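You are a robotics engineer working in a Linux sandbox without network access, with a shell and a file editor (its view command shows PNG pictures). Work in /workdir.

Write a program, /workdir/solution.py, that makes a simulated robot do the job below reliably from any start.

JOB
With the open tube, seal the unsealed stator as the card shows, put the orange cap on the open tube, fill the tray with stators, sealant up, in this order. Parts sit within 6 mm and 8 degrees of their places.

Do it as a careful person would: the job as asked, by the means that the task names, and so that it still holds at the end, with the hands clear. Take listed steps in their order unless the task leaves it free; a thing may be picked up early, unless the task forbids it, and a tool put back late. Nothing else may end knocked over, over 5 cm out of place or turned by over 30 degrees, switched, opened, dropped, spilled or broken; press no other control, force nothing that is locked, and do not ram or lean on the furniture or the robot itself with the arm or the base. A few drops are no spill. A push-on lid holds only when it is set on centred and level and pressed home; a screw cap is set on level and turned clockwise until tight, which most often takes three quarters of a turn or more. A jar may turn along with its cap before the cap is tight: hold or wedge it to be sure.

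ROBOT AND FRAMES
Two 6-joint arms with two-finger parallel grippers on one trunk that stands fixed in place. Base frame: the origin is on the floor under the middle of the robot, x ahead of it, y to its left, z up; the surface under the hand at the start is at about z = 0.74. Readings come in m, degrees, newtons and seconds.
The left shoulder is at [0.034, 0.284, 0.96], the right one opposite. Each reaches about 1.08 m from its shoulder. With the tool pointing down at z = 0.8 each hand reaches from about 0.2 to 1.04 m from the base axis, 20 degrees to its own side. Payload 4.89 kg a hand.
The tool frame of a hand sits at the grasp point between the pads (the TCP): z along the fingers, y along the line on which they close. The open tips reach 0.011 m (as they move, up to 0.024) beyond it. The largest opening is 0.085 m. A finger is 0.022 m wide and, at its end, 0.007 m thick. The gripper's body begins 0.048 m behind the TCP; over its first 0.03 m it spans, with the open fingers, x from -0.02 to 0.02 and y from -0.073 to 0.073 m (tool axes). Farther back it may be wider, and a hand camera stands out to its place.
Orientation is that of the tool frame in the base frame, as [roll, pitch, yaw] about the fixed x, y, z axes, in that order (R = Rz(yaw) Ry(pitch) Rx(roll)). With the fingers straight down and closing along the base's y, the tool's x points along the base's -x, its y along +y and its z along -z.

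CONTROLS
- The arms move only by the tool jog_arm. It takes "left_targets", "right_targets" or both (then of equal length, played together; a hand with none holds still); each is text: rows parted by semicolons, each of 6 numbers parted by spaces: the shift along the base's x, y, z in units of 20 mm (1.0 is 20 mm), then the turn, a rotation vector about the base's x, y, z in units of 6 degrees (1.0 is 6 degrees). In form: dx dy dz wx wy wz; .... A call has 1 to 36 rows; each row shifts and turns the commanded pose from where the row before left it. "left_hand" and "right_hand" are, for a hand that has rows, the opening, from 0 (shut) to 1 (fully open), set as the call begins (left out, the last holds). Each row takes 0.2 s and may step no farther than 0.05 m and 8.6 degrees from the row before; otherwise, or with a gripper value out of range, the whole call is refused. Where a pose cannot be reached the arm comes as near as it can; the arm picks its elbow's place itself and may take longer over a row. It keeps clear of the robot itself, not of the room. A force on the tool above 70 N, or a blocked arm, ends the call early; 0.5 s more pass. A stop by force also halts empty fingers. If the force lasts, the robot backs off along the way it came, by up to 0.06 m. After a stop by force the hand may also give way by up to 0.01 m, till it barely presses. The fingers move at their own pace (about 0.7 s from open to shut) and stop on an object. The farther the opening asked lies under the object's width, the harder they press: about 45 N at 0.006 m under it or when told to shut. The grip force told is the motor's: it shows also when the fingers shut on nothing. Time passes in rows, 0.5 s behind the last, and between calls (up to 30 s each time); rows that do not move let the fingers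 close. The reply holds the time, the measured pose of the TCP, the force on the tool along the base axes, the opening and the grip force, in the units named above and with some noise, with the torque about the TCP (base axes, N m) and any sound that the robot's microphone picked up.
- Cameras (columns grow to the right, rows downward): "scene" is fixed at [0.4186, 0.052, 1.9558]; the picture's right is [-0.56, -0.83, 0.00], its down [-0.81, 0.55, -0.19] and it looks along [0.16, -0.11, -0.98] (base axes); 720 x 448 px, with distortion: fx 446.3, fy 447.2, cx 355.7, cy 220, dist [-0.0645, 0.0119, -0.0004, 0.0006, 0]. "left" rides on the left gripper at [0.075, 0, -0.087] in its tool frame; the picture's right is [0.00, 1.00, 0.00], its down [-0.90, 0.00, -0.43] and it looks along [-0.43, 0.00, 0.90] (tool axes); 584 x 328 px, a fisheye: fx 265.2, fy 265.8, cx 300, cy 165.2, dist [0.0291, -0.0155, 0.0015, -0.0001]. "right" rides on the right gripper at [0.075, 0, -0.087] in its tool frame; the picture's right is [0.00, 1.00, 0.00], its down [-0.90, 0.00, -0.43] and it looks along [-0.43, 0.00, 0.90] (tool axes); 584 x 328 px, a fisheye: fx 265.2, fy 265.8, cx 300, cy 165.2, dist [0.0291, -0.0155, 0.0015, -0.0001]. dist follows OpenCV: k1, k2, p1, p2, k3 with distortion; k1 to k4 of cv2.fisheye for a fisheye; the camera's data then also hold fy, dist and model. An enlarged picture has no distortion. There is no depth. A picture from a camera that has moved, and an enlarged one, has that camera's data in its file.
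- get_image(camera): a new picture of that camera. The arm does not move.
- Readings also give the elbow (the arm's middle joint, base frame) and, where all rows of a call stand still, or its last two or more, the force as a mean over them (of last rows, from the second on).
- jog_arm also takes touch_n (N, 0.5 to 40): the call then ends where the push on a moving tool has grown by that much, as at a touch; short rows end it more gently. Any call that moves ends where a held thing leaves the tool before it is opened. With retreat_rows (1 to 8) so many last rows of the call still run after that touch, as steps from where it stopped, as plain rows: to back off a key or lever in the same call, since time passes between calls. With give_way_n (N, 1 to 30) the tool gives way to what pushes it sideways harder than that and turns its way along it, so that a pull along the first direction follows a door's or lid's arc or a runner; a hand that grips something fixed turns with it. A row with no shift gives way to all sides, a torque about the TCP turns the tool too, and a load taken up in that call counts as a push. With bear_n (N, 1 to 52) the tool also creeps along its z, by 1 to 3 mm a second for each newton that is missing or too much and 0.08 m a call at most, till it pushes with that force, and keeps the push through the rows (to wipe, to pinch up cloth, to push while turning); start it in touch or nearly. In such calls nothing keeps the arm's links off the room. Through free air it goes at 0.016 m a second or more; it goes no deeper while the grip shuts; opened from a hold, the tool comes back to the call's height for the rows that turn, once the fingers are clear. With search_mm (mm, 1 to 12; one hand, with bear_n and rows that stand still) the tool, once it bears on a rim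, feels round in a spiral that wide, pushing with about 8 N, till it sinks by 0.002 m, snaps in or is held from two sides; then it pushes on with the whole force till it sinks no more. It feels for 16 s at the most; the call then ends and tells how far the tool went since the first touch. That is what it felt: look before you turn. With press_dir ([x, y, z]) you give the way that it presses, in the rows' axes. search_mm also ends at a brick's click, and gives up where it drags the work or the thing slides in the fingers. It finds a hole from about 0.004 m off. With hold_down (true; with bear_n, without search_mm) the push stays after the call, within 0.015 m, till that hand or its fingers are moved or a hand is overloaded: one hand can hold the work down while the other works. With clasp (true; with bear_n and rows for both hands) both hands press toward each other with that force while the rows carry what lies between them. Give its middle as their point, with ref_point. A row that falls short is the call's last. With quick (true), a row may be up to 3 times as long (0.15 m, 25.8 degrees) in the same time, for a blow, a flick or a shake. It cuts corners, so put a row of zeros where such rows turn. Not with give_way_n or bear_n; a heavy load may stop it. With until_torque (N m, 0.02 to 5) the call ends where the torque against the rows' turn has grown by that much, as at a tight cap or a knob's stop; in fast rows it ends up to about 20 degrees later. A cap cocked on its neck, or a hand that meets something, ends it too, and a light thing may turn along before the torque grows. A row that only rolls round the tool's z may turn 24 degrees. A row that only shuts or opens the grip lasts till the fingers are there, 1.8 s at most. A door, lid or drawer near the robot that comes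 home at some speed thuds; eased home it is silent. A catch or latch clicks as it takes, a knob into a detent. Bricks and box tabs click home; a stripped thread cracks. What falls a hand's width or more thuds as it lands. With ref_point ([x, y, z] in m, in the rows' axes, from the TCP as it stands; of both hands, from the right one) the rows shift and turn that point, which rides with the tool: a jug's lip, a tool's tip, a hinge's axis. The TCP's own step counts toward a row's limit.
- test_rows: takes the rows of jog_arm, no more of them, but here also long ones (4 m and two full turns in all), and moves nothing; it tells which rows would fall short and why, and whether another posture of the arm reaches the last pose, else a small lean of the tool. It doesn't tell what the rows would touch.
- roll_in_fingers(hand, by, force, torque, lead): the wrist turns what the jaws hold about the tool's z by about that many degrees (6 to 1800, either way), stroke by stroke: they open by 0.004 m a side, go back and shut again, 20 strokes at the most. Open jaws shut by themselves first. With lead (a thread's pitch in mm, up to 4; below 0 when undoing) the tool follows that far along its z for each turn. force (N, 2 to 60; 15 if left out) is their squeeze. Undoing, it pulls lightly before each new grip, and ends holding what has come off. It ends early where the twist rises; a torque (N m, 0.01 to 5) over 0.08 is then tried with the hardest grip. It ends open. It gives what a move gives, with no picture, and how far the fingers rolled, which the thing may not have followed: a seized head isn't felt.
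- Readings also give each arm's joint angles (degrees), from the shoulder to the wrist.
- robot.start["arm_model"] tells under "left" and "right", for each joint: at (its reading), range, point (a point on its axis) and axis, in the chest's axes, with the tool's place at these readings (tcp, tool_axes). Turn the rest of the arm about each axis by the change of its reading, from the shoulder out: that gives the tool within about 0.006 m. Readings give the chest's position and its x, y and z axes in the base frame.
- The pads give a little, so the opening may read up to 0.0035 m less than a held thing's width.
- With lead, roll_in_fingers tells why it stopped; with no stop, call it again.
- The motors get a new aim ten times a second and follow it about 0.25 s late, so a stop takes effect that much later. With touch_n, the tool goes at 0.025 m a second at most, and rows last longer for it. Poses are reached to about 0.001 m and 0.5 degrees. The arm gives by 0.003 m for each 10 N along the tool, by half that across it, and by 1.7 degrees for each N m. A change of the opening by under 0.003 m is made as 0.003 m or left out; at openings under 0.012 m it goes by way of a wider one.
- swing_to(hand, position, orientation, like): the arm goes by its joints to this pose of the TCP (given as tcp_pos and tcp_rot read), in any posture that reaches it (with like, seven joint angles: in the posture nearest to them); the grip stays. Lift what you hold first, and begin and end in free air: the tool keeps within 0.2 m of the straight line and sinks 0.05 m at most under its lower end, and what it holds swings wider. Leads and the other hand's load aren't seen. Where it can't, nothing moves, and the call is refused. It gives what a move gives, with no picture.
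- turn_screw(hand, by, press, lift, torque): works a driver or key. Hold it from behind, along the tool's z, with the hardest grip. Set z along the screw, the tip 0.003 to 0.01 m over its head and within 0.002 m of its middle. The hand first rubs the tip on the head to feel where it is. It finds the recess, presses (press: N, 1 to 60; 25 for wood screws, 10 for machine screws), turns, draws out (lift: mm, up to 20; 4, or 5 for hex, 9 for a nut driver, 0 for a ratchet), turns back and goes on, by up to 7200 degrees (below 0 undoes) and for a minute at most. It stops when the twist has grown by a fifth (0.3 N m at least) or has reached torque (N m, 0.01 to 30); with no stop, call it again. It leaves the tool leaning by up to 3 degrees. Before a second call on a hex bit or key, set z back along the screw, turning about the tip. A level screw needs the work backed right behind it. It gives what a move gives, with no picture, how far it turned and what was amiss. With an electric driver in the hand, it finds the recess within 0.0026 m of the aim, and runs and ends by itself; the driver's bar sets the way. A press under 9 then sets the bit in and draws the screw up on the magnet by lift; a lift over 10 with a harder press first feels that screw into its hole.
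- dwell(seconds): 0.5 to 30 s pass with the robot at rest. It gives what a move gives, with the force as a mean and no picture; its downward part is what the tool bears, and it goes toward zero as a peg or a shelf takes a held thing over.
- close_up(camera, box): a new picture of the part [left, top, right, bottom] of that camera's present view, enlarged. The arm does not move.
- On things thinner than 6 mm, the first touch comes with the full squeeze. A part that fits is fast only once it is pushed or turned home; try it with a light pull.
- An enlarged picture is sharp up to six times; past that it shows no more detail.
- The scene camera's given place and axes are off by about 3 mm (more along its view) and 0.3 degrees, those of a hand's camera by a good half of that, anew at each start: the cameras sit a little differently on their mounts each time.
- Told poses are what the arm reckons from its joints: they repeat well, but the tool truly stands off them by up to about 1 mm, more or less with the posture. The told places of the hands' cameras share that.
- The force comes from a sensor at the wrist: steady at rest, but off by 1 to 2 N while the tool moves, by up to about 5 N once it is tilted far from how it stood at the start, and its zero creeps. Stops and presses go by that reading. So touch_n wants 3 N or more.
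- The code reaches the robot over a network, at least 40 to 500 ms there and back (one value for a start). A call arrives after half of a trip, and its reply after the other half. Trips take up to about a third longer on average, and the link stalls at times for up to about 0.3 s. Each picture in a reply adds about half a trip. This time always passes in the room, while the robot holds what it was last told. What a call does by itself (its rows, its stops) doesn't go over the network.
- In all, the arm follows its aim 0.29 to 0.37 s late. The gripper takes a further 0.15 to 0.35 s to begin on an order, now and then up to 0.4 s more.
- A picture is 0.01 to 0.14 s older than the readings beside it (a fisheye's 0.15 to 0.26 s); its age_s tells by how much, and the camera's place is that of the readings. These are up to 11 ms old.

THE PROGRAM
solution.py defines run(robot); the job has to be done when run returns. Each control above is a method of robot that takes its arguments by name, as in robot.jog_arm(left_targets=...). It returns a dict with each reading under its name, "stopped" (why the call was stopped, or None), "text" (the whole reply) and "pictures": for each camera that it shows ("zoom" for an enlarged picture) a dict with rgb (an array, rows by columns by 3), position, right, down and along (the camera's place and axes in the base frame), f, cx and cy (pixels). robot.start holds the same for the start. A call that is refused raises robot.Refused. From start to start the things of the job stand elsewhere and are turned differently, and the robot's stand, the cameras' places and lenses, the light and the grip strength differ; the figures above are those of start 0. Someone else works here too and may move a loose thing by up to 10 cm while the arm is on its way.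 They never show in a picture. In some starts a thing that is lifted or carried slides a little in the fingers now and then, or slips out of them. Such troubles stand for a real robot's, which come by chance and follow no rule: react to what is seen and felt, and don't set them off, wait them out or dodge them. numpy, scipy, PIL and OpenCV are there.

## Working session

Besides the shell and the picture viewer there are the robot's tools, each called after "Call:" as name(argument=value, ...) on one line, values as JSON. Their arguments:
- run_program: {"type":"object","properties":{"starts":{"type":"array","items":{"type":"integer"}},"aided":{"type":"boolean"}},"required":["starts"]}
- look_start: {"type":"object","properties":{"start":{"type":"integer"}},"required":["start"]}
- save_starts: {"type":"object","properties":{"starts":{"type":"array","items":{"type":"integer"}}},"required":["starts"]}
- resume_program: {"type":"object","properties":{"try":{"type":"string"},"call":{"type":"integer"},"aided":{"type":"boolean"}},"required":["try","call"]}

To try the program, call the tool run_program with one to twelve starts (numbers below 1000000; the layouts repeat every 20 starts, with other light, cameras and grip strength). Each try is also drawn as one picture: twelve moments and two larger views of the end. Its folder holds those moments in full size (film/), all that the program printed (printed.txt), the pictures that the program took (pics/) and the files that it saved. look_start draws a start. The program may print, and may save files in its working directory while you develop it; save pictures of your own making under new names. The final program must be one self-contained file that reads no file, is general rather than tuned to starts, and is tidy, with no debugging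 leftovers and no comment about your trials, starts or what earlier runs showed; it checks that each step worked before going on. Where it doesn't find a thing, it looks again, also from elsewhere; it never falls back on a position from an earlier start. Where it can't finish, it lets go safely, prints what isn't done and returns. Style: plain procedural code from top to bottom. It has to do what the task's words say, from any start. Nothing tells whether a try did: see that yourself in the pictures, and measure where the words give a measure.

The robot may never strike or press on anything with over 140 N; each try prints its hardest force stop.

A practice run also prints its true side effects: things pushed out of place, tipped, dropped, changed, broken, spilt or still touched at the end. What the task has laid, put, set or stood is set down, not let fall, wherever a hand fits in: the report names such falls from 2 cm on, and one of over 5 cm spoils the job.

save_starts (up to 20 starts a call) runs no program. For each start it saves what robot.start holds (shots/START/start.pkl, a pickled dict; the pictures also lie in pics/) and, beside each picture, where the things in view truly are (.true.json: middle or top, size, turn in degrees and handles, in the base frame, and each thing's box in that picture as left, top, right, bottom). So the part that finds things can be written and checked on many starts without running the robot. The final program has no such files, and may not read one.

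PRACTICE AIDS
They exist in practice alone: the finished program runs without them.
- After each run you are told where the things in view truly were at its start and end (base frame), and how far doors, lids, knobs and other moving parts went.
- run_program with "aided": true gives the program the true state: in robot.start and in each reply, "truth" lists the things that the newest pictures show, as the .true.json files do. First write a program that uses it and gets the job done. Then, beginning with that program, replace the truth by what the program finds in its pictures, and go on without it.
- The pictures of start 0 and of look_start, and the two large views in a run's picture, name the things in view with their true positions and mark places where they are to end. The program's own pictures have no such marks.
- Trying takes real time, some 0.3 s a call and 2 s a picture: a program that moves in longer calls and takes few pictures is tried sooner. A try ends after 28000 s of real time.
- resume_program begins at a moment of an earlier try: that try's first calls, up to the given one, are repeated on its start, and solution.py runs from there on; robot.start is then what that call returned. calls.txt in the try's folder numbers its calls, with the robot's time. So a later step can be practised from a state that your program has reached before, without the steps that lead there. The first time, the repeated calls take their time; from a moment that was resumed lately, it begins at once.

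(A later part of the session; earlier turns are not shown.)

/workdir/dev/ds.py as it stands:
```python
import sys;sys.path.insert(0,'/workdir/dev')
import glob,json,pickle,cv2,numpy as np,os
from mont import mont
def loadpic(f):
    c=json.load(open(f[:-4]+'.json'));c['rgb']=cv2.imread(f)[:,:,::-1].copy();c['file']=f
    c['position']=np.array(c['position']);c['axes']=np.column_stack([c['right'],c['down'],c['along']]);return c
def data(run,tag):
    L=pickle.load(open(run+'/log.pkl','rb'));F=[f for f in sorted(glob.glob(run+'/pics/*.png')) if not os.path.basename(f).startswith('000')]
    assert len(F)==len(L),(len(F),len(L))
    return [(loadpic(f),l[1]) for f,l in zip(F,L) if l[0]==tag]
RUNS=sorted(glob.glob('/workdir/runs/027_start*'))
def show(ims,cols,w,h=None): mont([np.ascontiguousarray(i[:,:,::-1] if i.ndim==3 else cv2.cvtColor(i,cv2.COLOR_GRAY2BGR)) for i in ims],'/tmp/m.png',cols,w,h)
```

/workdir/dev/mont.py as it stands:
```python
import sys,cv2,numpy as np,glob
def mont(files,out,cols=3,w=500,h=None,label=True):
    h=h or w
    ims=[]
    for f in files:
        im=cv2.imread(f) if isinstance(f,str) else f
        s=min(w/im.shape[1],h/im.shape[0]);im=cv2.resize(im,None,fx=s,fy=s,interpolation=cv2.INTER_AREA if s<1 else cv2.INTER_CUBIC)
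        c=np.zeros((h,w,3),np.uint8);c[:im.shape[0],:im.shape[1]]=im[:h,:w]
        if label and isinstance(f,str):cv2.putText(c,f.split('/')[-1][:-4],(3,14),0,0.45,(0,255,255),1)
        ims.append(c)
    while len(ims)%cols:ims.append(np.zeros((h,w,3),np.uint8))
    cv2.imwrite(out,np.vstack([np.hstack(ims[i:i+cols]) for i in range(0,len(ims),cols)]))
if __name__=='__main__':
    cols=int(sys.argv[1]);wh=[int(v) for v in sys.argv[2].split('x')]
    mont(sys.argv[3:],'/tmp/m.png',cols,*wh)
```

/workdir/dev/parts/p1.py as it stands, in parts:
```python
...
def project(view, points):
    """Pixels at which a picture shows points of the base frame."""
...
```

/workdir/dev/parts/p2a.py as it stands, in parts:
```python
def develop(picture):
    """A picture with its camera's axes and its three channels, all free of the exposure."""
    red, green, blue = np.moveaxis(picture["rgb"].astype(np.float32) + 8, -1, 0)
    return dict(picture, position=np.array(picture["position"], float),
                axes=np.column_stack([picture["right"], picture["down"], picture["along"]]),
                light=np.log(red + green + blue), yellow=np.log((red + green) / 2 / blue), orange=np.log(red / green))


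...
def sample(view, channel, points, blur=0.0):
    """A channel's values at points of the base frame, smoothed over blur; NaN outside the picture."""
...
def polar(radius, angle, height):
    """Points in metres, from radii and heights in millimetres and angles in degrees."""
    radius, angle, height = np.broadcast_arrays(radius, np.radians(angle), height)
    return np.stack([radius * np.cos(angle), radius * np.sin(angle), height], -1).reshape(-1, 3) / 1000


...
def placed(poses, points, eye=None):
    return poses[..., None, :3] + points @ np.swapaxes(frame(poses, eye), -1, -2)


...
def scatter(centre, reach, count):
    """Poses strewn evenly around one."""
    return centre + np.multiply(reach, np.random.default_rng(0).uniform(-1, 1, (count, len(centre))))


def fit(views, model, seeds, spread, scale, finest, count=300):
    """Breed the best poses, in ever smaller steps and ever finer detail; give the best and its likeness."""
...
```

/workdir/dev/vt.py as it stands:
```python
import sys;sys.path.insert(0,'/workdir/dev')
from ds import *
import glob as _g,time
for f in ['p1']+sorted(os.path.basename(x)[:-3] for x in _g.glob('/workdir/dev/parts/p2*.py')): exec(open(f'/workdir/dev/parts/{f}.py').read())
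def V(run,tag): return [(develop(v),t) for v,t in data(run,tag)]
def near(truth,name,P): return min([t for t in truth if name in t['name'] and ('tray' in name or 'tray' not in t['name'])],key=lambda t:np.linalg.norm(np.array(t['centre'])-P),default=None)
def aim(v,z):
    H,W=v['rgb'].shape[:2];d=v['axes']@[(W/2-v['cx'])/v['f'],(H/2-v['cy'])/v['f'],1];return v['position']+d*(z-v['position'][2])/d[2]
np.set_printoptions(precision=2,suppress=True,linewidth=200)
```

```bash
cd /workdir; wc -l runs/029_start0/log.txt; head -120 runs/029_start0/log.txt | cut -c1-170
```

```text
538 runs/029_start0/log.txt
   0.0 #0 < spot_wall (-0.743,0.127)
   3.4 #1 move l [0.42 0.5  1.08] [ 0. -0.] err [-0.6 -0.1 -0.5] F[ 0.1 -0.4  0.3] w0.0853 g0.1
   3.4 #1 > see_tray (right)
   5.7 #2  move r [ 0.72   -0.2007  1.0693] [ -0. -12.] err [ 0.2  0.8 -0.1] F[-0.4 -0.1  0.3] w0.0853 g0.0
   5.7 #3  fit tray_model ([ 0.7094 -0.129   0.74   -0.1023  0.      0.    ],0.4657)
   5.7 #3 < see_tray view
   5.7 #3 > seal_stator ()
   5.7 #3  > find_stator ([ 0.4294 -0.129   0.74   -0.1023  0.      0.    ],<lambda>)
   8.7 #4   move r [ 0.5106 -0.129   1.0595] [ -0. -25.] err [ 0.6 -1.   0.4] F[0.8 0.7 0.7] w0.0853 g0.1
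   8.7 #5   > inspect (right,[ 0.4382 -0.1901  0.74  ])
   8.7 #5    < plan_grasp (30,0,0)
  11.6 #6    move r [ 0.4382 -0.1901  0.871 ] [30. -0.] err [-0.2  0.   0. ] F[0.3 0.3 0.4] w0.0853 g0.1
  11.6 #7    fit stator_model ([  0.4403  -0.1888   0.74   -22.3054   0.       0.    ],0.6454)
  11.6 #7   < inspect ([  0.4403  -0.1888   0.74   -22.3054   0.       0.    ],view)
  11.6 #7   < bare_joints 5
  11.6 #7  < find_stator [  0.4403  -0.1888   0.74   -22.3054   0.       0.    ]
  11.6 #7  > calibrate (right,[  0.4403  -0.1888   0.74   -22.3054   0.       0.    ])
  17.1 #8   move r [ 0.4403 -0.1888  0.871 ] [-90.   0.] err [-0.7  0.8 -0.1] F[0.2 0.4 0.3] w0.0853 g0.1
  17.1 #9   fit stator_model ([  0.4408  -0.188    0.74   -21.8111   0.       0.    ],0.6385)
  17.1 #9   fit stator_model ([  0.4406  -0.1882   0.7402 -21.8414  -0.5513   0.4749],0.6398)
  21.7 #10   move r [ 0.4403 -0.1888  0.871 ] [0. 0.] err [ 0.6 -0.2 -0.2] F[-0.5  0.2  0.3] w0.0853 g0.2
  21.7 #11   fit stator_model ([  0.4402  -0.1881   0.74   -22.9143   0.       0.    ],0.6333)
  21.7 #11   fit stator_model ([  0.4397  -0.188    0.7407 -22.8321   0.2809   0.6889],0.6345)
  26.4 #12   move r [ 0.4403 -0.1888  0.871 ] [90.  0.] err [ 0.7 -0.2 -0.2] F[-0.4  0.8  0. ] w0.0853 g0.1
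  26.4 #13   fit stator_model ([  0.4405  -0.189    0.74   -22.0711   0.       0.    ],0.6253)
  26.4 #13   fit stator_model ([  0.4404  -0.1881   0.7396 -22.2028   2.0854   0.3442],0.6331)
  26.4 #13  < calibrate True
  31.1 #14  move r [ 0.42  -0.473  1.08 ] [-0. -0.] err [ 0.4 -0.9 -0.2] F[ 0.   0.5 -0.1] w0.0853 g0.1
  31.1 #14  > calibrate (left,[  0.4406  -0.1883   0.74   -22.3054   0.       0.    ])
  35.9 #15   move l [ 0.4406 -0.1883  0.871 ] [-90.   0.] err [-0.   0.5 -0.3] F[0.8 0.5 0.2] w0.0853 g0.2
  35.9 #16   fit stator_model ([  0.4404  -0.189    0.74   -21.5855   0.       0.    ],0.6338)
  35.9 #16   fit stator_model ([  0.4402  -0.1883   0.7417 -21.3038   0.1556   0.7685],0.6423)
  40.6 #17   move l [ 0.4406 -0.1883  0.871 ] [0. 0.] err [ 0.1  0.5 -0.2] F[-0.2  0.3  0.1] w0.0853 g0.0
  40.6 #18   fit stator_model ([  0.4417  -0.1902   0.74   -22.9544   0.       0.    ],0.6139)
  40.6 #18   fit stator_model ([  0.4404  -0.19     0.7426 -22.7171   0.4628   0.7694],0.6349)
  45.2 #19   move l [ 0.4406 -0.1883  0.871 ] [90. -0.] err [-0.   0.5  0. ] F[0.  0.1 0.5] w0.0853 g0.0
  45.2 #20   fit stator_model ([  0.4429  -0.1888   0.74   -21.944    0.       0.    ],0.606)
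  45.2 #20   fit stator_model ([  0.443   -0.1889   0.7421 -22.0519   1.5641  -0.0568],0.6358)
  45.2 #20  < calibrate True
  47.5 #21  move r [ 0.42  -0.473  1.08 ] [-0.  0.] err [-0.4 -0.5 -0.3] F[0.3 0.4 0.3] w0.0853 g0.0
  47.5 #21  > take_tube (-40)
  47.5 #21   > find_tube ()
  51.5 #22    move l [ 0.5228 -0.0689  1.0595] [  0. -25.] err [ 0.9 -0.1  0.4] F[-2.1  1.3 -0.8] w0.0853 g0.1
  51.5 #23    fit tube_model ([ 0.4253 -0.1019  0.7595  0.019   0.7107 -0.105 ],0.551)
  56.2 #24    move l [ 0.4267 -0.0486  0.9   ] [89.  0.] err [0.3 0.9 0.3] F[ 0.6  0.4 -0.1] w0.0452 g0.1
  56.2 #25    fit tube_model ([ 0.4266 -0.0995  0.7595  0.0148  0.7095 -0.105 ],0.571)
  56.2 #25   < find_tube [ 0.4266 -0.0995  0.7595  0.0208  0.9998 -0.105 ]
  59.0 #26   move l [ 0.4284 -0.0102  0.8054] [ 89. -40.] err [-0.   0.3  0.2] F[ 2.7 -2.8 -0.8] w0.0452 g0.0
  62.2 #27   move l [ 0.4284 -0.0102  0.7654] [ 89. -40.] err [-0.1  0.3 -0.7] F[ 2.1 -3.2 -0.6] w0.0452 g0.0
  62.2 #28   fit nozzle_model ([ 0.4266 -0.1004  0.7595  0.0378  1.0566 -0.105 ],0.6616)
  63.9 #29   grip l 0.0276 w0.0295 g5.9
  68.8 #33   move l [ 0.4285 -0.0098  0.8004] [ 89. -40.] err [-0.4  0.2 -0.9] F[ 2.3 -2.7 -1.4] w0.0295 g5.5
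  68.8 #33  < take_tube None
  68.8 #33  > seal_joints ([  0.4416  -0.1889   0.74   -22.3054   0.       0.    ],(0,1,2,3,4,5))
  73.7 #34   move r [ 0.508  -0.3039  0.9379] [120.  20.] err [-0.5 -0.1 -0.2] F[0.6 0.4 0.8] w0.0853 g0.1
  77.5 #35   move l [ 0.4596 -0.0705  0.8624] [30. 22.] err [-0.3 -0.7 -0. ] F[ 1.2 -0.5 -0.1] w0.0295 g5.8
  77.5 #35   > see_nozzle ()
  77.5 #37    fit nozzle_model ([ 0.4257 -0.0883  0.7813  0.5684  0.2866  0.9238],0.5367)
  77.5 #37   < see_nozzle True
  80.1 #38   move l [ 0.4745 -0.1723  0.8624] [30. 22.] err [-0.  -0.  -0.5] F[ 0.7 -0.3  0.3] w0.0295 g5.2
  80.1 #39   fit stator_model ([  0.4416  -0.1887   0.74   -22.6871   0.       0.    ],0.627)
  80.1 #40   fit stator_model ([  0.441   -0.1889   0.74   -22.0746   0.       0.    ],0.6257)
  83.3 #41   move l [ 0.4597 -0.0728  0.8614] [30. 22.] err [0.5 0.7 0.5] F[ 0.7 -0.8  0.8] w0.0295 g5.9
  83.3 #41   > draw_bead ()
  83.3 #42    < bead_volume 108.7
  83.3 #42   < draw_bead True
  83.3 #42   > see_nozzle ([0.0006 0.0001 0.    ])
  83.3 #44    fit nozzle_model ([ 0.4282 -0.0885  0.7798  0.5359  0.2749  0.9242],0.6589)
  83.3 #44   < see_nozzle True
  86.0 #45   move l [ 0.4861 -0.1889  0.858 ] [30. 22.] err [-0.5 -0.1 -0.2] F[ 0.9 -0.9  0.1] w0.0295 g6.1
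  86.0 #46   fit stator_model ([  0.441   -0.1886   0.74   -22.5069   0.       0.    ],0.5966)
  88.5 #47   move l [ 0.4861 -0.1889  0.846 ] [30. 21.] err [ 0.3 -0.5  0.2] F[ 0.6 -0.2  0.7] w0.0295 g5.6
  93.6 #49   move l [ 0.4861 -0.1889  0.864 ] [30. 21.] err [-0.2  0.1 -0.1] F[ 1.2 -0.6  0.3] w0.0295 g4.9
  95.5 #50   move l [ 0.4599 -0.0724  0.8615] [30. 22.] err [-0.   0.3  0.5] F[ 0.8 -0.9  1.2] w0.0295 g5.9
  95.5 #51   < bead_volume 2.145
  95.5 #51   > draw_bead ()
  95.5 #52    < bead_volume 122.4
  95.5 #52   < draw_bead True
  95.5 #52   > see_nozzle ([0.0006 0.0001 0.    ])
  95.5 #54    fit nozzle_model ([ 0.4272 -0.0893  0.7804  0.4552  0.2358  0.76  ],0.6597)
  95.5 #54   < see_nozzle True
  98.5 #55   move l [ 0.4941 -0.1659  0.858 ] [30. 22.] err [ 0.2  0.2 -0.4] F[ 0.5 -0.6  1.1] w0.0295 g6.1
  98.5 #56   fit stator_model ([  0.441   -0.1887   0.74   -22.0597   0.       0.    ],0.6165)
 101.1 #57   move l [ 0.4941 -0.1659  0.846 ] [30. 22.] err [-0.2 -0.5  0.2] F[ 0.9 -0.5  1.1] w0.0295 g5.6
 106.2 #59   move l [ 0.4941 -0.1659  0.864 ] [30. 21.] err [ 0.1  0.4 -0.1] F[ 0.4 -0.7  0. ] w0.0295 g5.9
 108.1 #60   move l [ 0.4595 -0.0723  0.8615] [30. 22.] err [-0.  -0.2 -0.1] F[ 0.6 -0.8  0.1] w0.0295 g5.7
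 108.1 #61   < bead_volume 2.145
 108.1 #61   > draw_bead ()
 108.1 #62    < bead_volume 147.9
 108.1 #62   < draw_bead True
 108.1 #62   > see_nozzle ([0.0006 0.0001 0.    ])
 108.1 #64    fit nozzle_model ([ 0.4265 -0.0901  0.78    0.5189  0.2721  0.865 ],0.6637)
 108.1 #64   < see_nozzle True
 111.2 #65   move l [ 0.4909 -0.1587  0.858 ] [30. 22.] err [-0.5  0.3  0.1] F[ 1.  -0.2  0.8] w0.0293 g4.6
 111.2 #66   fit stator_model ([  0.4409  -0.1888   0.74   -22.2692   0.       0.    ],0.616)
 113.9 #67   move l [ 0.4909 -0.1587  0.846 ] [30. 21.] err [ 0.6 -0.1  0.3] F[ 1.  -0.6  0.8] w0.0293 g4.9
 119.0 #69   move l [ 0.4909 -0.1587  0.864 ] [30. 22.] err [-0.3 -0.2 -0.8] F[ 0.7 -0.7  1.3] w0.0293 g4.5
 120.8 #70   move l [ 0.4598 -0.0722  0.8615] [30. 22.] err [-0.3 -0.1  0.1] F[ 0.6 -1.4  1.3] w0.0293 g4.4
 120.8 #71   < bead_volume 5.887
 120.8 #71   > draw_bead ()
 120.8 #72    < bead_volume 80.65
 120.8 #72   < draw_bead True
 120.8 #72   > see_nozzle ([0.0006 0.0001 0.    ])
 120.8 #74    fit nozzle_model ([ 0.4278 -0.0899  0.7828  0.5524  0.2982  0.8593],0.6547)
 120.8 #74   < see_nozzle True
 124.0 #75   move l [ 0.4601 -0.1526  0.8543] [30. 24.] err [ 0.3 -0.5  0.3] F[ 0.8 -1.1  0.4] w0.0293 g4.5
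 124.0 #76   fit stator_model ([  0.4409  -0.1888   0.74   -21.9841   0.       0.    ],0.6227)
 126.8 #77   move l [ 0.4601 -0.1526  0.8423] [30. 24.] err [-0.6  0.2 -0.4] F[ 0.5 -1.4  1.4] w0.0293 g4.4
 131.9 #79   move l [ 0.4601 -0.1526  0.8603] [30. 24.] err [ 0.4 -0.4  0.1] F[ 1.6 -1.1  0.4] w0.0293 g4.2
 133.8 #80   move l [ 0.4556 -0.0728  0.8601] [30. 24.] err [ 0.   0.5 -0.1] F[ 0.6 -0.5  0.3] w0.0293 g4.0
 133.8 #81   < bead_volume 24.44
 133.8 #81   > draw_bead ()
 133.8 #82    < bead_volume 29.66
 133.8 #82   < draw_bead True
 133.8 #82   > see_nozzle ([0.0006 0.0001 0.    ])
 133.8 #84    fit nozzle_model ([ 0.4268 -0.0888  0.78    0.7417  0.4189  1.26  ],0.6672)
 133.8 #84   < see_nozzle True
 137.0 #85   move l [ 0.46   -0.1527  0.8535] [30. 24.] err [-0.5 -0.1 -0.2] F[ 1.  -0.5  0.6] w0.0293 g3.8
 137.0 #86   fit stator_model ([  0.4409  -0.1888   0.74   -22.0273   0.       0.    ],0.6263)
 139.5 #87   move l [ 0.46   -0.1527  0.8415] [30. 24.] err [1.1 0.3 0.6] F[ 0.2 -0.5  0.7] w0.0293 g4.4
```

```bash
cd /workdir; tail -n +120 runs/029_start0/log.txt | grep -v "see_nozzle\|fit stator_model\|draw_bead" | cut -c1-150 | awk 'NR<60 || /NOTE|>|</' | head -150; python3 dev/mont.py 6 250x250 runs/029_start0/pics/0{42,43,44,46,51,52,61,62,71,72,81,82}_zoom.png
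```

```text
 139.5 #87   move l [ 0.46   -0.1527  0.8415] [30. 24.] err [1.1 0.3 0.6] F[ 0.2 -0.5  0.7] w0.0293 g4.4
 144.6 #89   move l [ 0.46   -0.1527  0.8595] [30. 24.] err [-0.6 -0.5 -0.1] F[ 1.1 -0.9  0.5] w0.0293 g4.1
 146.4 #90   move l [ 0.4555 -0.0729  0.86  ] [30. 24.] err [ 0.3 -0.  -0.5] F[ 0.8 -1.   1.3] w0.0293 g4.4
 146.4 #91   < bead_volume 222.7
 146.4 #92    < bead_volume 17.16
 148.4 #93    grip l 0.0245 w0.0284 g21.7
 150.2 #94    grip l 0.0276 w0.0276 g0.0
 150.2 #95    < bead_volume 137.3
 150.2 #97    fit nozzle_model ([ 0.4348 -0.0825  0.7812  0.4804  0.2096  0.6805],0.0997)
 150.2 #97  < seal_joints None
 152.6 #98  move l [ 0.4558 -0.073   0.87  ] [30. 24.] err [ 0.   0.  -0.2] F[ 1.3 -1.2  1.2] w0.0276 g0.0
 157.0 #99  move l [0.42 0.5  1.08] [0. 0.] err [0.1 0.1 0. ] F[ 0.5 -0.3 -0.3] w0.0853 g0.0
 157.0 #99  > find_stator ([  0.4416  -0.1889   0.74   -22.3054   0.       0.    ],<lambda>)
 162.1 #100   move r [ 0.5228 -0.1889  1.0595] [ -0. -25.] err [0.3 0.8 0. ] F[0.2 0.2 0.2] w0.0853 g0.1
 162.1 #101   > inspect (right,[ 0.4425 -0.191   0.74  ])
 162.1 #101    < plan_grasp (30,0,0)
 164.9 #102    move r [ 0.4425 -0.191   0.871 ] [30. -0.] err [-0.3  0.   0.5] F[0.2 0.  0.3] w0.0853 g0.0
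 164.9 #103   < inspect ([  0.4406  -0.1885   0.74   -21.6798   0.       0.    ],view)
 164.9 #103  < find_stator [  0.4406  -0.1885   0.74   -21.6798   0.       0.    ]
 168.6 #104  move r [ 0.42  -0.473  1.08 ] [0. 0.] err [ 0.4  0.3 -0.1] F[0.3 0.9 0.1] w0.0853 g0.1
 168.6 #104  > take_tube (-40)
 168.6 #104   > find_tube ()
 172.8 #105    move l [ 0.5079 -0.0894  1.0595] [ -0. -25.] err [-0.3  0.1 -1. ] F[-1.9  1.6 -0.3] w0.0853 g0.0
 172.8 #106    fit tube_model ([ 0.3979 -0.0948  0.7595  0.7461  0.5521 -0.105 ],0.5207)
 176.2 #107    move l [ 0.4538 -0.0534  0.9   ] [37. -0.] err [-0.2 -0.1  0.4] F[-0.2  0.4 -0.1] w0.0452 g0.1
 176.2 #108    fit tube_model ([ 0.3984 -0.0924  0.7595  0.9811  0.7231 -0.105 ],0.4906)
 176.2 #108   < find_tube [ 0.3984 -0.0924  0.7595  0.805   0.5933 -0.105 ]
 178.9 #109   move l [ 0.4703 -0.0394  0.8054] [ 36. -40.] err [ 1.  -0.7  0.5] F[-0.6 -0.1 -1.2] w0.0452 g0.1
 181.9 #110   move l [ 0.4703 -0.0394  0.7654] [ 36. -40.] err [-0.5  0.  -0.2] F[-0.5 -0.7 -1.8] w0.0452 g0.1
 181.9 #111   fit nozzle_model ([ 0.3995 -0.0906  0.7595  0.831   0.5596 -0.105 ],0.4229)
 183.9 #112   grip l 0.0276 w0.0300 g6.9
 188.8 #116   move l [ 0.4698 -0.0394  0.8004] [ 36. -40.] err [-0.6  0.4 -0. ] F[-1.3 -0.1 -2.2] w0.0300 g6.7
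 188.8 #116  < take_tube None
 188.8 #116  > seal_joints ([  0.4406  -0.1885   0.74   -21.6798   0.       0.    ],(3,4,5,6,7))
 193.6 #117   move r [ 0.507  -0.3035  0.9379] [120.  20.] err [-0.8  0.  -0.1] F[0.6 0.6 0.8] w0.0853 g0.0
 196.7 #118   move l [ 0.4579 -0.0719  0.8595] [30. 22.] err [-0.2 -0.5  1. ] F[ 0.7 -1.2  0.3] w0.0300 g7.4
 196.7 #120    fit nozzle_model ([ 0.4397 -0.0858  0.7733  0.2152  0.177   0.7675],0.4955)
 199.3 #121   move l [ 0.4767 -0.1648  0.86  ] [30.  8.] err [ 0.4 -0.1 -1.1] F[ 0.2  0.6 -0.4] w0.0300 g6.9
 202.5 #124   move l [ 0.4629 -0.0657  0.859 ] [30.  8.] err [-0.3  0.3  0.1] F[ 0.3 -0.8  0. ] w0.0300 g7.0
 202.5 #125    < bead_volume 73.64
 202.5 #127    fit nozzle_model ([ 0.4284 -0.0866  0.7791  0.4631  0.2873  0.9849],0.6348)
 205.1 #128   move l [ 0.4715 -0.1444  0.8504] [30.  3.] err [-0.1  0.1  0.1] F[ 0.3 -0.8 -0.5] w0.0300 g6.4
 207.9 #130   move l [ 0.4715 -0.1444  0.8384] [30.  3.] err [-0.   0.1  0. ] F[ 0.4  0.  -0.2] w0.0300 g6.8
 212.9 #132   move l [ 0.4715 -0.1444  0.8564] [30.  3.] err [ 0.4 -0.4 -0.2] F[ 0.   0.  -0.2] w0.0300 g7.0
 214.8 #133   move l [ 0.4669 -0.0646  0.8562] [30.  2.] err [-0.4  0.5 -0.1] F[ 0.5 -0.8 -0.5] w0.0300 g6.7
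 214.8 #134   < bead_volume 2.855
 214.8 #135    < bead_volume 2.855
 217.3 #136    grip l 0.0245 w0.0288 g20.3
 219.0 #137    grip l 0.0276 w0.0276 g0.1
 219.0 #138    < bead_volume 147.9
 219.0 #140    fit nozzle_model ([ 0.4339 -0.0803  0.7749  0.4419  0.2096  0.7401],0.1622)
 219.0 #140  < seal_joints None
 221.4 #141  move l [ 0.4665 -0.0642  0.87  ] [30.  2.] err [0.1 0.1 0.6] F[ 0.5 -0.4  0.1] w0.0276 g0.1
 225.9 #142  move l [0.42 0.5  1.08] [0. 0.] err [0.1 0.7 0. ] F[ 0.1 -0.3 -0.5] w0.0853 g0.0
 225.9 #142  > find_stator ([  0.4406  -0.1885   0.74   -21.6798   0.       0.    ],<lambda>)
 230.9 #143   move r [ 0.5218 -0.1885  1.0595] [  0. -25.] err [0.1 0.4 0.2] F[0.3 0.4 0.5] w0.0853 g0.1
 230.9 #144   > inspect (right,[ 0.4386 -0.1896  0.74  ])
 230.9 #144    < plan_grasp (30,0,0)
 234.0 #145    move r [ 0.4386 -0.1896  0.871 ] [30. -0.] err [-0.7  0.2  0.5] F[0.3 0.4 0.2] w0.0853 g0.1
 234.0 #146   < inspect ([  0.4405  -0.1886   0.74   -22.4852   0.       0.    ],view)
 234.0 #146  < find_stator [  0.4405  -0.1886   0.74   -22.4852   0.       0.    ]
 237.7 #147  > take_tube (-40)
 237.7 #147   > find_tube ()
 245.0 #151   < find_tube [ 0.383  -0.0737  0.7595  0.9679  0.2512 -0.105 ]
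 257.3 #159  < take_tube None
 257.3 #159  > seal_joints ([  0.4405  -0.1886   0.74   -22.4852   0.       0.    ],(4,5,6,7))
 271.2 #168    < bead_volume 195.5
 283.6 #177   < bead_volume 4.19
 283.6 #178    < bead_volume 4.19
 287.3 #181    < bead_volume 237.3
 287.3 #183  < seal_joints None
 294.2 #185  > find_stator ([  0.4405  -0.1886   0.74   -22.4852   0.       0.    ],<lambda>)
 299.3 #187   > inspect (right,[ 0.4429 -0.1899  0.74  ])
 299.3 #187    < plan_grasp (30,0,0)
 302.2 #189   < inspect ([  0.4406  -0.1884   0.74   -22.2113   0.       0.    ],view)
 302.2 #189  < find_stator [  0.4406  -0.1884   0.74   -22.2113   0.       0.    ]
 305.8 #190  > take_tube (-40)
 305.8 #190   > find_tube ()
 313.6 #194   < find_tube [ 0.387  -0.0856  0.7595  0.7186  0.6955 -0.105 ]
 332.9 #207  < take_tube None
 332.9 #207  > seal_joints ([  0.4406  -0.1884   0.74   -22.2113   0.       0.    ],(5,6,7))
 346.6 #216    < bead_volume 47.09
 359.1 #225   < bead_volume 29.66
 359.1 #226    < bead_volume 27.84
 371.8 #235   < bead_volume 6.54
 371.8 #236    < bead_volume 6.54
 375.5 #239    < bead_volume 5.278
 375.5 #239  < seal_joints None
 381.7 #241  > find_stator ([  0.4406  -0.1884   0.74   -22.2113   0.       0.    ],<lambda>)
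 386.7 #243   > inspect (right,[ 0.4383 -0.1895  0.74  ])
 386.7 #243    < plan_grasp (30,0,0)
 389.6 #245   < inspect ([  0.4406  -0.1885   0.74   -22.2462   0.       0.    ],view)
 389.6 #245  < find_stator [  0.4406  -0.1885   0.74   -22.2462   0.       0.    ]
 393.2 #246  > take_tube (-40)
 393.2 #246   > find_tube ()
 401.0 #250   < find_tube [ 0.3666 -0.0688  0.7595  0.7671  0.6415 -0.105 ]
 409.5 #254   NOTE ['stopped in row 1 (left hand): the held thing left the tool; the commanded pose is now the measured one']
 421.2 #263  < take_tube None
 421.2 #263  > seal_joints ([  0.4406  -0.1885   0.74   -22.2462   0.       0.    ],(6,7))
 434.8 #272    < bead_volume 55.07
 447.3 #281   < bead_volume 7.989
 447.3 #282    < bead_volume 7.989
 451.8 #285    < bead_volume 7.24
 451.8 #285  < seal_joints None
 457.9 #287  > find_stator ([  0.4406  -0.1885   0.74   -22.2462   0.       0.    ],<lambda>)
 463.0 #289   > inspect (right,[ 0.4424 -0.1917  0.74  ])
 463.0 #289    < plan_grasp (30,0,0)
 465.9 #291   < inspect ([  0.4406  -0.1884   0.74   -22.9074   0.       0.    ],view)
 465.9 #291  < find_stator [  0.4406  -0.1884   0.74   -22.9074   0.       0.    ]
 469.6 #292  > take_tube (-40)
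 469.6 #292   > find_tube ()
 477.6 #296   < find_tube [ 0.385  -0.1003  0.7595  0.6059  0.7956 -0.105 ]
 511.6 #320   > find_tube ()
 548.1 #337   < find_tube [ 0.387  -0.1018  0.7595  0.5999  0.8001 -0.105 ]
 560.6 #345  < take_tube None
 560.6 #345  > seal_joints ([  0.4406  -0.1884   0.74   -22.9074   0.       0.    ],(7))
 574.3 #354    < bead_volume 100.1
 586.5 #363   < bead_volume 11.5
 586.5 #363  < seal_joints None
 588.3 #364  > lay_tube ()
 599.6 #369  < lay_tube True
 605.1 #371  > find_stator ([  0.4406  -0.1884   0.74   -22.9074   0.       0.    ],<lambda>)
 610.2 #373   > inspect (right,[ 0.4429 -0.1903  0.74  ])
 610.2 #373    < plan_grasp (30,0,0)
 613.0 #375   < inspect ([  0.4398  -0.1886   0.7403 -21.4281   0.0281   1.3378],view)
 613.0 #375  < find_stator [  0.4398  -0.1886   0.7403 -21.4281   0.0281   1.3378]
 613.0 #375 < seal_stator None
 613.0 #375 > cap_tube ()
 617.5 #376  > take_tube (10)
 617.5 #376   > find_tube ()
 629.6 #382   < find_tube [ 0.4257 -0.0996  0.7595  0.0009  1.     -0.105 ]
 643.9 #391   NOTE ['stopped in row 1 (left hand): the held thing left the tool; the commanded pose is now the measured one']
 662.5 #405  < take_tube None
 662.5 #405  > stand_tube ()
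 670.5 #408   NOTE ['stopped in row 9 (left hand): the force on the tool changed by as much as was asked; the commanded pose now li']
 670.5 #408  < stand_tube True
 670.5 #409  < cap_depth None
 670.5 #409  > slip_cap_on ()
 670.5 #409   > take_cap ()
 670.5 #409    > find_cap ()
 675.7 #413    < find_cap ([ 0.3952 -0.3176  0.75  ],[-0. -0. -1.])
 686.6 #417   < take_cap (90,0,[ 0.0005 -0.0001  0.0343])
 692.8 #422  < slip_cap_on None
 692.8 #423  < cap_depth None
 692.8 #424  < cap_depth None
 692.8 #424  > slip_cap_on ()
 692.8 #424   > take_cap ()
 692.8 #424    > find_cap ()
 727.7 #438 NOTE ['stopped in row 22 (right hand): the force on the tool changed by as much as was asked; the commanded pose now ']
 736.6 #442 NOTE ['stopped in row 2 (left hand): the force on the tool changed by as much as was asked; the commanded pose now li'][ WARN:0@0.010] global loadsave.cpp:275 findDecoder imread_('runs/029_start0/pics/042_zoom.png'): can't open/read file: check file path/integrity
Traceback (most recent call last):
  File "/workdir/dev/mont.py", line 15, in <module>
    mont(sys.argv[3:],'/tmp/m.png',cols,*wh)
    ~~~~^^^^^^^^^^^^^^^^^^^^^^^^^^^^^^^^^^^^
  File "/workdir/dev/mont.py", line 7, in mont
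    s=min(w/im.shape[1],h/im.shape[0]);im=cv2.resize(im,None,fx=s,fy=s,interpolation=cv2.INTER_AREA if s<1 else cv2.INTER_CUBIC)
            ^^^^^^^^
AttributeError: 'NoneType' object has no attribute 'shape'
```

View /tmp/m.png

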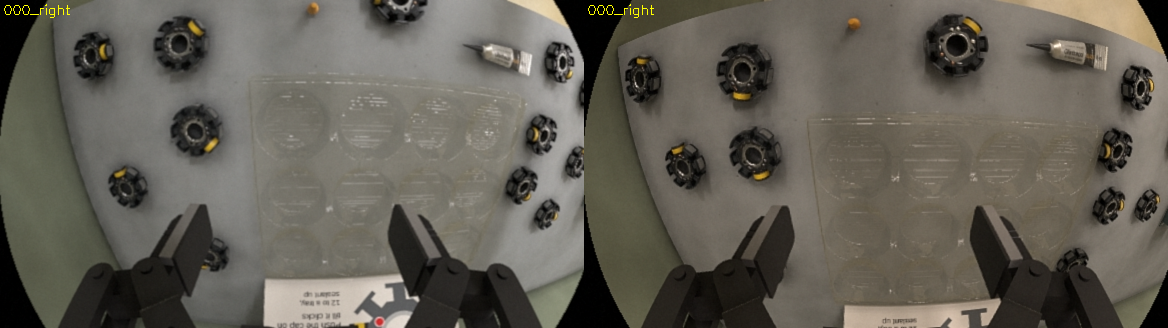

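```bash
cd /workdir; ls runs/029_start0/pics/*.png | sed -n '14,60p' | xargs -n1 basename | tr '\n' ' '; sed -n 38,48p runs/029_start0/calls.txt | cut -c1-150; python3 dev/mont.py 6 250x250 $(ls runs/029_start0/pics/*.png | sed -n '15,38p')
```

```text
032_zoom.png 036_zoom.png 046_zoom.png 047_zoom.png 050_zoom.png 051_zoom.png 053_zoom.png 054_zoom.png 055_zoom.png 058_zoom.png 064_zoom.png 065_zoom.png 066_zoom.png 067_zoom.png 070_zoom.png 076_zoom.png 077_zoom.png 078_zoom.png 079_zoom.png 082_zoom.png 088_zoom.png 089_zoom.png 090_zoom.png 091_zoom.png 094_zoom.png 100_zoom.png 101_zoom.png 102_zoom.png 103_zoom.png 105_zoom.png 111_zoom.png 112_zoom.png 116_zoom.png 117_zoom.png 118_zoom.png 123_right.png 125_zoom.png 129_left.png 131_zoom.png 135_zoom.png 144_zoom.png 145_zoom.png 148_zoom.png 149_zoom.png 151_zoom.png 152_zoom.png 153_zoom.png 38 80.1 s jog_arm
39 80.2 s close_up
40 80.9 s close_up
41 83.3 s jog_arm
42 83.4 s close_up
43 83.7 s close_up
44 83.9 s close_up
45 86.0 s jog_arm
46 86.2 s close_up
47 88.5 s jog_arm
48 92.2 s dwell
```

View /tmp/m.png

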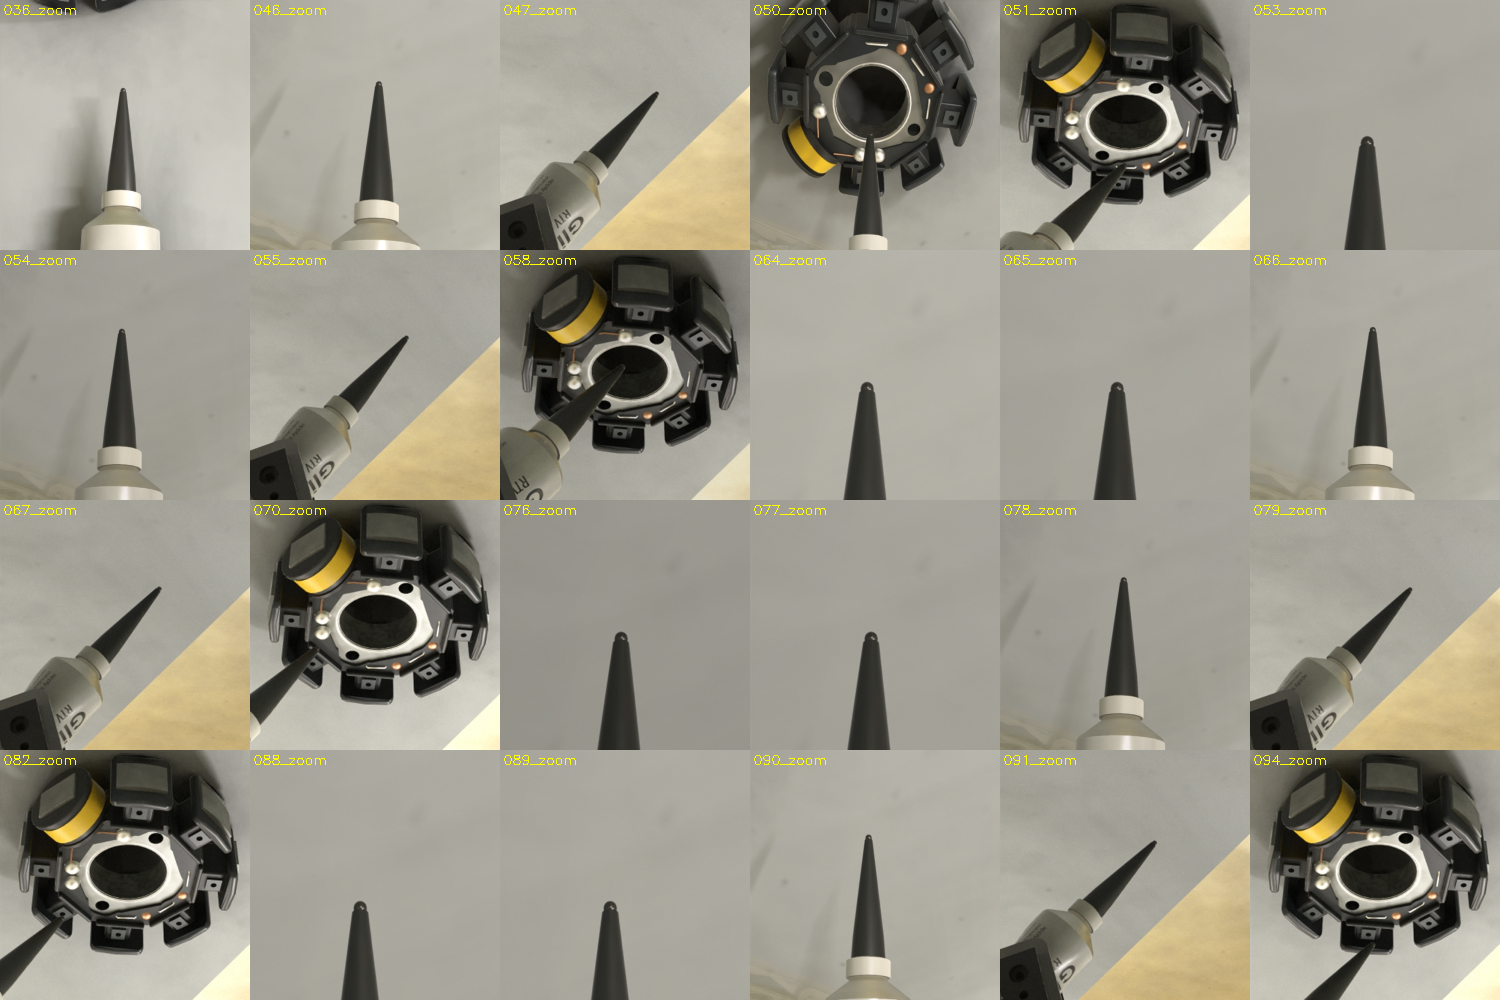

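```bash
cd /workdir; cat > /tmp/t1.py <<'EOF'
exec(open('/workdir/dev/vt.py').read())
ims=[]
def rect(v,p,z0=-8,z1=50,w=9,s=.06):
    Z,Y=np.meshgrid(np.arange(z0,z1,s),np.arange(-w,w,s))
    P=placed(p,polar(Y,90,Z),v['position']).reshape(*Z.shape,3)
    im=cv2.remap(v['rgb'],project(v,P).astype(np.float32),None,cv2.INTER_CUBIC)
    for z in range(z0+3,z1,5): cv2.line(im,(int((z-z0)/s),0),(int((z-z0)/s),40 if z else 110),(255,0,0),1)
    return im,Z,Y,sample(v,'light',P)
for a,b in (('054','055'),('078','079')):
    vs=[develop(loadpic(f'runs/029_start0/pics/{n}_zoom.png')) for n in (a,b)]
    vs[0]['position']+=0
    p,s=fit(vs,nozzle_model,scatter(np.r_[.4275,-.089,.78,.48,.28,.83],[.005]*3+[.1]*3,8000),[.001]*3+[.02]*3,.002,.0002,600)
    print(p*1000,s)
    for v in vs:
        im,Z,Y,L=rect(v,p);ims.append(im)
        th=np.log((np.exp(np.nanmedian(L[:20]))+np.exp(np.median(L[140:160,400:700])))/2)
        print([(z,round((L[:,int((z+8)/.06)]<th).sum()*.06,2)) for z in (1,1.5,2,2.5,3,4,5,10,20,30,36,38)])
show(ims,2,967,300)
EOF
python3 /tmp/t1.py | sed 's/np.float64//g'
```

```text
[428.02 -89.97 780.49 514.83 260.43 865.38] 0.6186697
[(1, (0.0)), (1.5, (0.54)), (2, (1.62)), (2.5, (1.44)), (3, (2.04)), (4, (2.46)), (5, (2.7)), (10, (3.9)), (20, (6.18)), (30, (8.4)), (36, (9.54)), (38, (9.78))]
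[(1, (0.0)), (1.5, (1.5)), (2, (1.74)), (2.5, (1.92)), (3, (2.34)), (4, (2.58)), (5, (2.76)), (10, (3.96)), (20, (6.18)), (30, (8.46)), (36, (9.48)), (38, (9.84))]
[426.34 -91.5  780.63 520.76 267.98 855.86] 0.6339032
[(1, (0.0)), (1.5, (0.84)), (2, (1.62)), (2.5, (1.5)), (3, (2.16)), (4, (2.52)), (5, (2.76)), (10, (3.9)), (20, (6.12)), (30, (8.46)), (36, (9.54)), (38, (9.84))]
[(1, (0.0)), (1.5, (1.38)), (2, (1.74)), (2.5, (1.8)), (3, (2.22)), (4, (2.58)), (5, (2.76)), (10, (3.96)), (20, (6.18)), (30, (8.46)), (36, (9.54)), (38, (9.78))]
```

View /tmp/m.png

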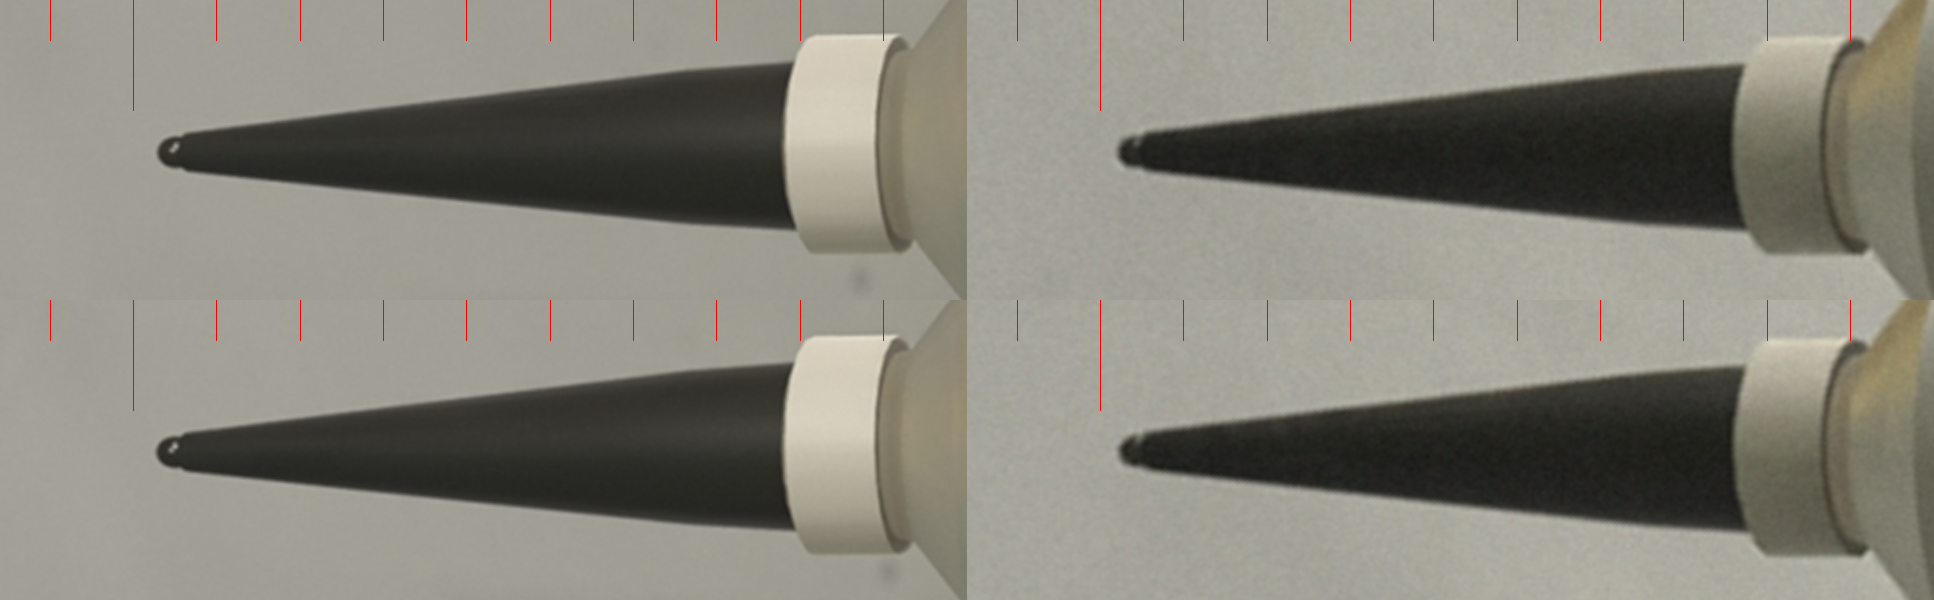

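```bash
cd /workdir; awk '$1>=629 && $1<=694' runs/029_start0/log.txt | cut -c1-150;  python3 dev/mont.py 4 400x400 $(ls runs/029_start0/pics/*.png | tail -12 | head -8)
```

```text
 629.6 #381    move l [ 0.4258 -0.0346  0.9   ] [88. -0.] err [0.5 0.2 0.4] F[ 0.6 -0.4  0.1] w0.0448 g0.1
 629.6 #382    fit tube_model ([ 0.4257 -0.0996  0.7595  0.0006  0.6388 -0.105 ],0.5709)
 629.6 #382   < find_tube [ 0.4257 -0.0996  0.7595  0.0009  1.     -0.105 ]
 631.8 #383   move l [ 0.4257 -0.0223  0.8063] [90. 10.] err [-0.  -0.4  0.3] F[-0.7  0.7 -0.2] w0.0448 g0.0
 634.8 #384   move l [ 0.4257 -0.0223  0.7663] [90. 10.] err [-0.5 -0.4 -0.6] F[-0.4  0.9  0.7] w0.0448 g0.0
 634.8 #385   fit nozzle_model ([ 0.4257 -0.0998  0.7595  0.0019  0.9116 -0.105 ],0.543)
 636.7 #386   grip l 0.0242 w0.0267 g11.7
 641.6 #390   grip l 0.0360 w0.0360 g0.1
 643.9 #391   NOTE ['stopped in row 1 (left hand): the held thing left the tool; the commanded pose is now the measured one']
 643.9 #391   grip l 0.0257 w0.0265 g0.9
 648.8 #395   grip l 0.0360 w0.0356 g0.1
 650.1 #396   grip l 0.0247 w0.0256 g2.4
 655.0 #400   grip l 0.0360 w0.0364 g0.0
 657.6 #401   grip l 0.0240 w0.0256 g5.9
 662.5 #405   move l [ 0.4252 -0.0227  0.8013] [90. 10.] err [0.2 0.2 0. ] F[-0.3  1.3 -0.2] w0.0256 g5.2
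 662.5 #405  < take_tube None
 662.5 #405  > stand_tube ()
 664.0 #406   move l [ 0.4254 -0.0225  0.83  ] [90. 10.] err [ 0.  -0.1 -0.1] F[-0.3  0.4 -0.8] w0.0256 g5.8
 668.0 #407   move l [ 0.4378 -0.0024  0.8562] [ 50. -73.] err [-0.1 -1.1  0.2] F[ 1.3 -2.1 -2.6] w0.0256 g5.4
 670.5 #408   NOTE ['stopped in row 9 (left hand): the force on the tool changed by as much as was asked; the commanded pose now li']
 670.5 #408   move l [ 0.4378 -0.0024  0.8302] [ 50. -73.] err [ 0.2 -0.4  7.2] F[ 1.3 -2.2 -2. ] w0.0256 g5.9 FAIL
 670.5 #408  < stand_tube True
 670.5 #409  < cap_depth None
 670.5 #409  > slip_cap_on ()
 670.5 #409   > take_cap ()
 670.5 #409    > find_cap ()
 673.0 #410     move r [ 0.521  -0.3186  1.0595] [ -0. -25.] err [ 0.1  0.3 -0.8] F[-0.6  0.5  0.2] w0.0853 g0.1
 675.7 #412     move r [ 0.4435 -0.3186  0.8566] [  0. -15.] err [ 0.2 -0.5  0.6] F[ 0.   0.5 -0.1] w0.0400 g0.1
 675.7 #413    < find_cap ([ 0.3952 -0.3176  0.75  ],[-0. -0. -1.])
 680.0 #414    move r [ 0.3952 -0.3176  0.81  ] [90.  0.] err [-1.   0.3 -0.3] F[-0.1  1.1 -0.5] w0.0400 g0.1
 682.6 #415    move r [ 0.3952 -0.3176  0.775 ] [90.  0.] err [-0.2  0.5 -0.7] F[-0.6  0.3 -0.3] w0.0400 g0.0
 685.0 #416    grip r 0.0060 w0.0125 g44.7
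 686.6 #417    move r [ 0.395  -0.3171  0.8193] [90.  0.] err [ 0.2 -0.2  0.6] F[-0.5  0.6 -1.5] w0.0125 g44.4
 686.6 #417   < take_cap (90,0,[ 0.0005 -0.0001  0.0343])
 689.1 #418   move r [ 0.4285 -0.1145  0.8243] [90.  0.] err [ 0.3  0.5 -0.6] F[-0.6  0.2 -0.8] w0.0125 g44.4
 691.1 #419   move r [ 0.4285 -0.1145  0.9658] [90.  0.] err [-0.1 -0.4  0. ] F[-0.5  0.6 -1. ] w0.0125 g44.5
 692.8 #420   move r [ 0.4285 -0.0395  0.9658] [90. -0.] err [ 0.2  0.  -0.3] F[-0.7  0.7 -0.5] w0.0125 g44.4
 692.8 #420   > see_nozzle ()
 692.8 #422    fit nozzle_model ([ 0.4305 -0.0055  0.9227  0.0661 -0.0479 -0.6216],0.2316)
 692.8 #422   < see_nozzle False
 692.8 #422  < slip_cap_on None
 692.8 #423  < cap_depth None
 692.8 #424  < cap_depth None
 692.8 #424  > slip_cap_on ()
 692.8 #424   > take_cap ()
 692.8 #424    > find_cap ()
```

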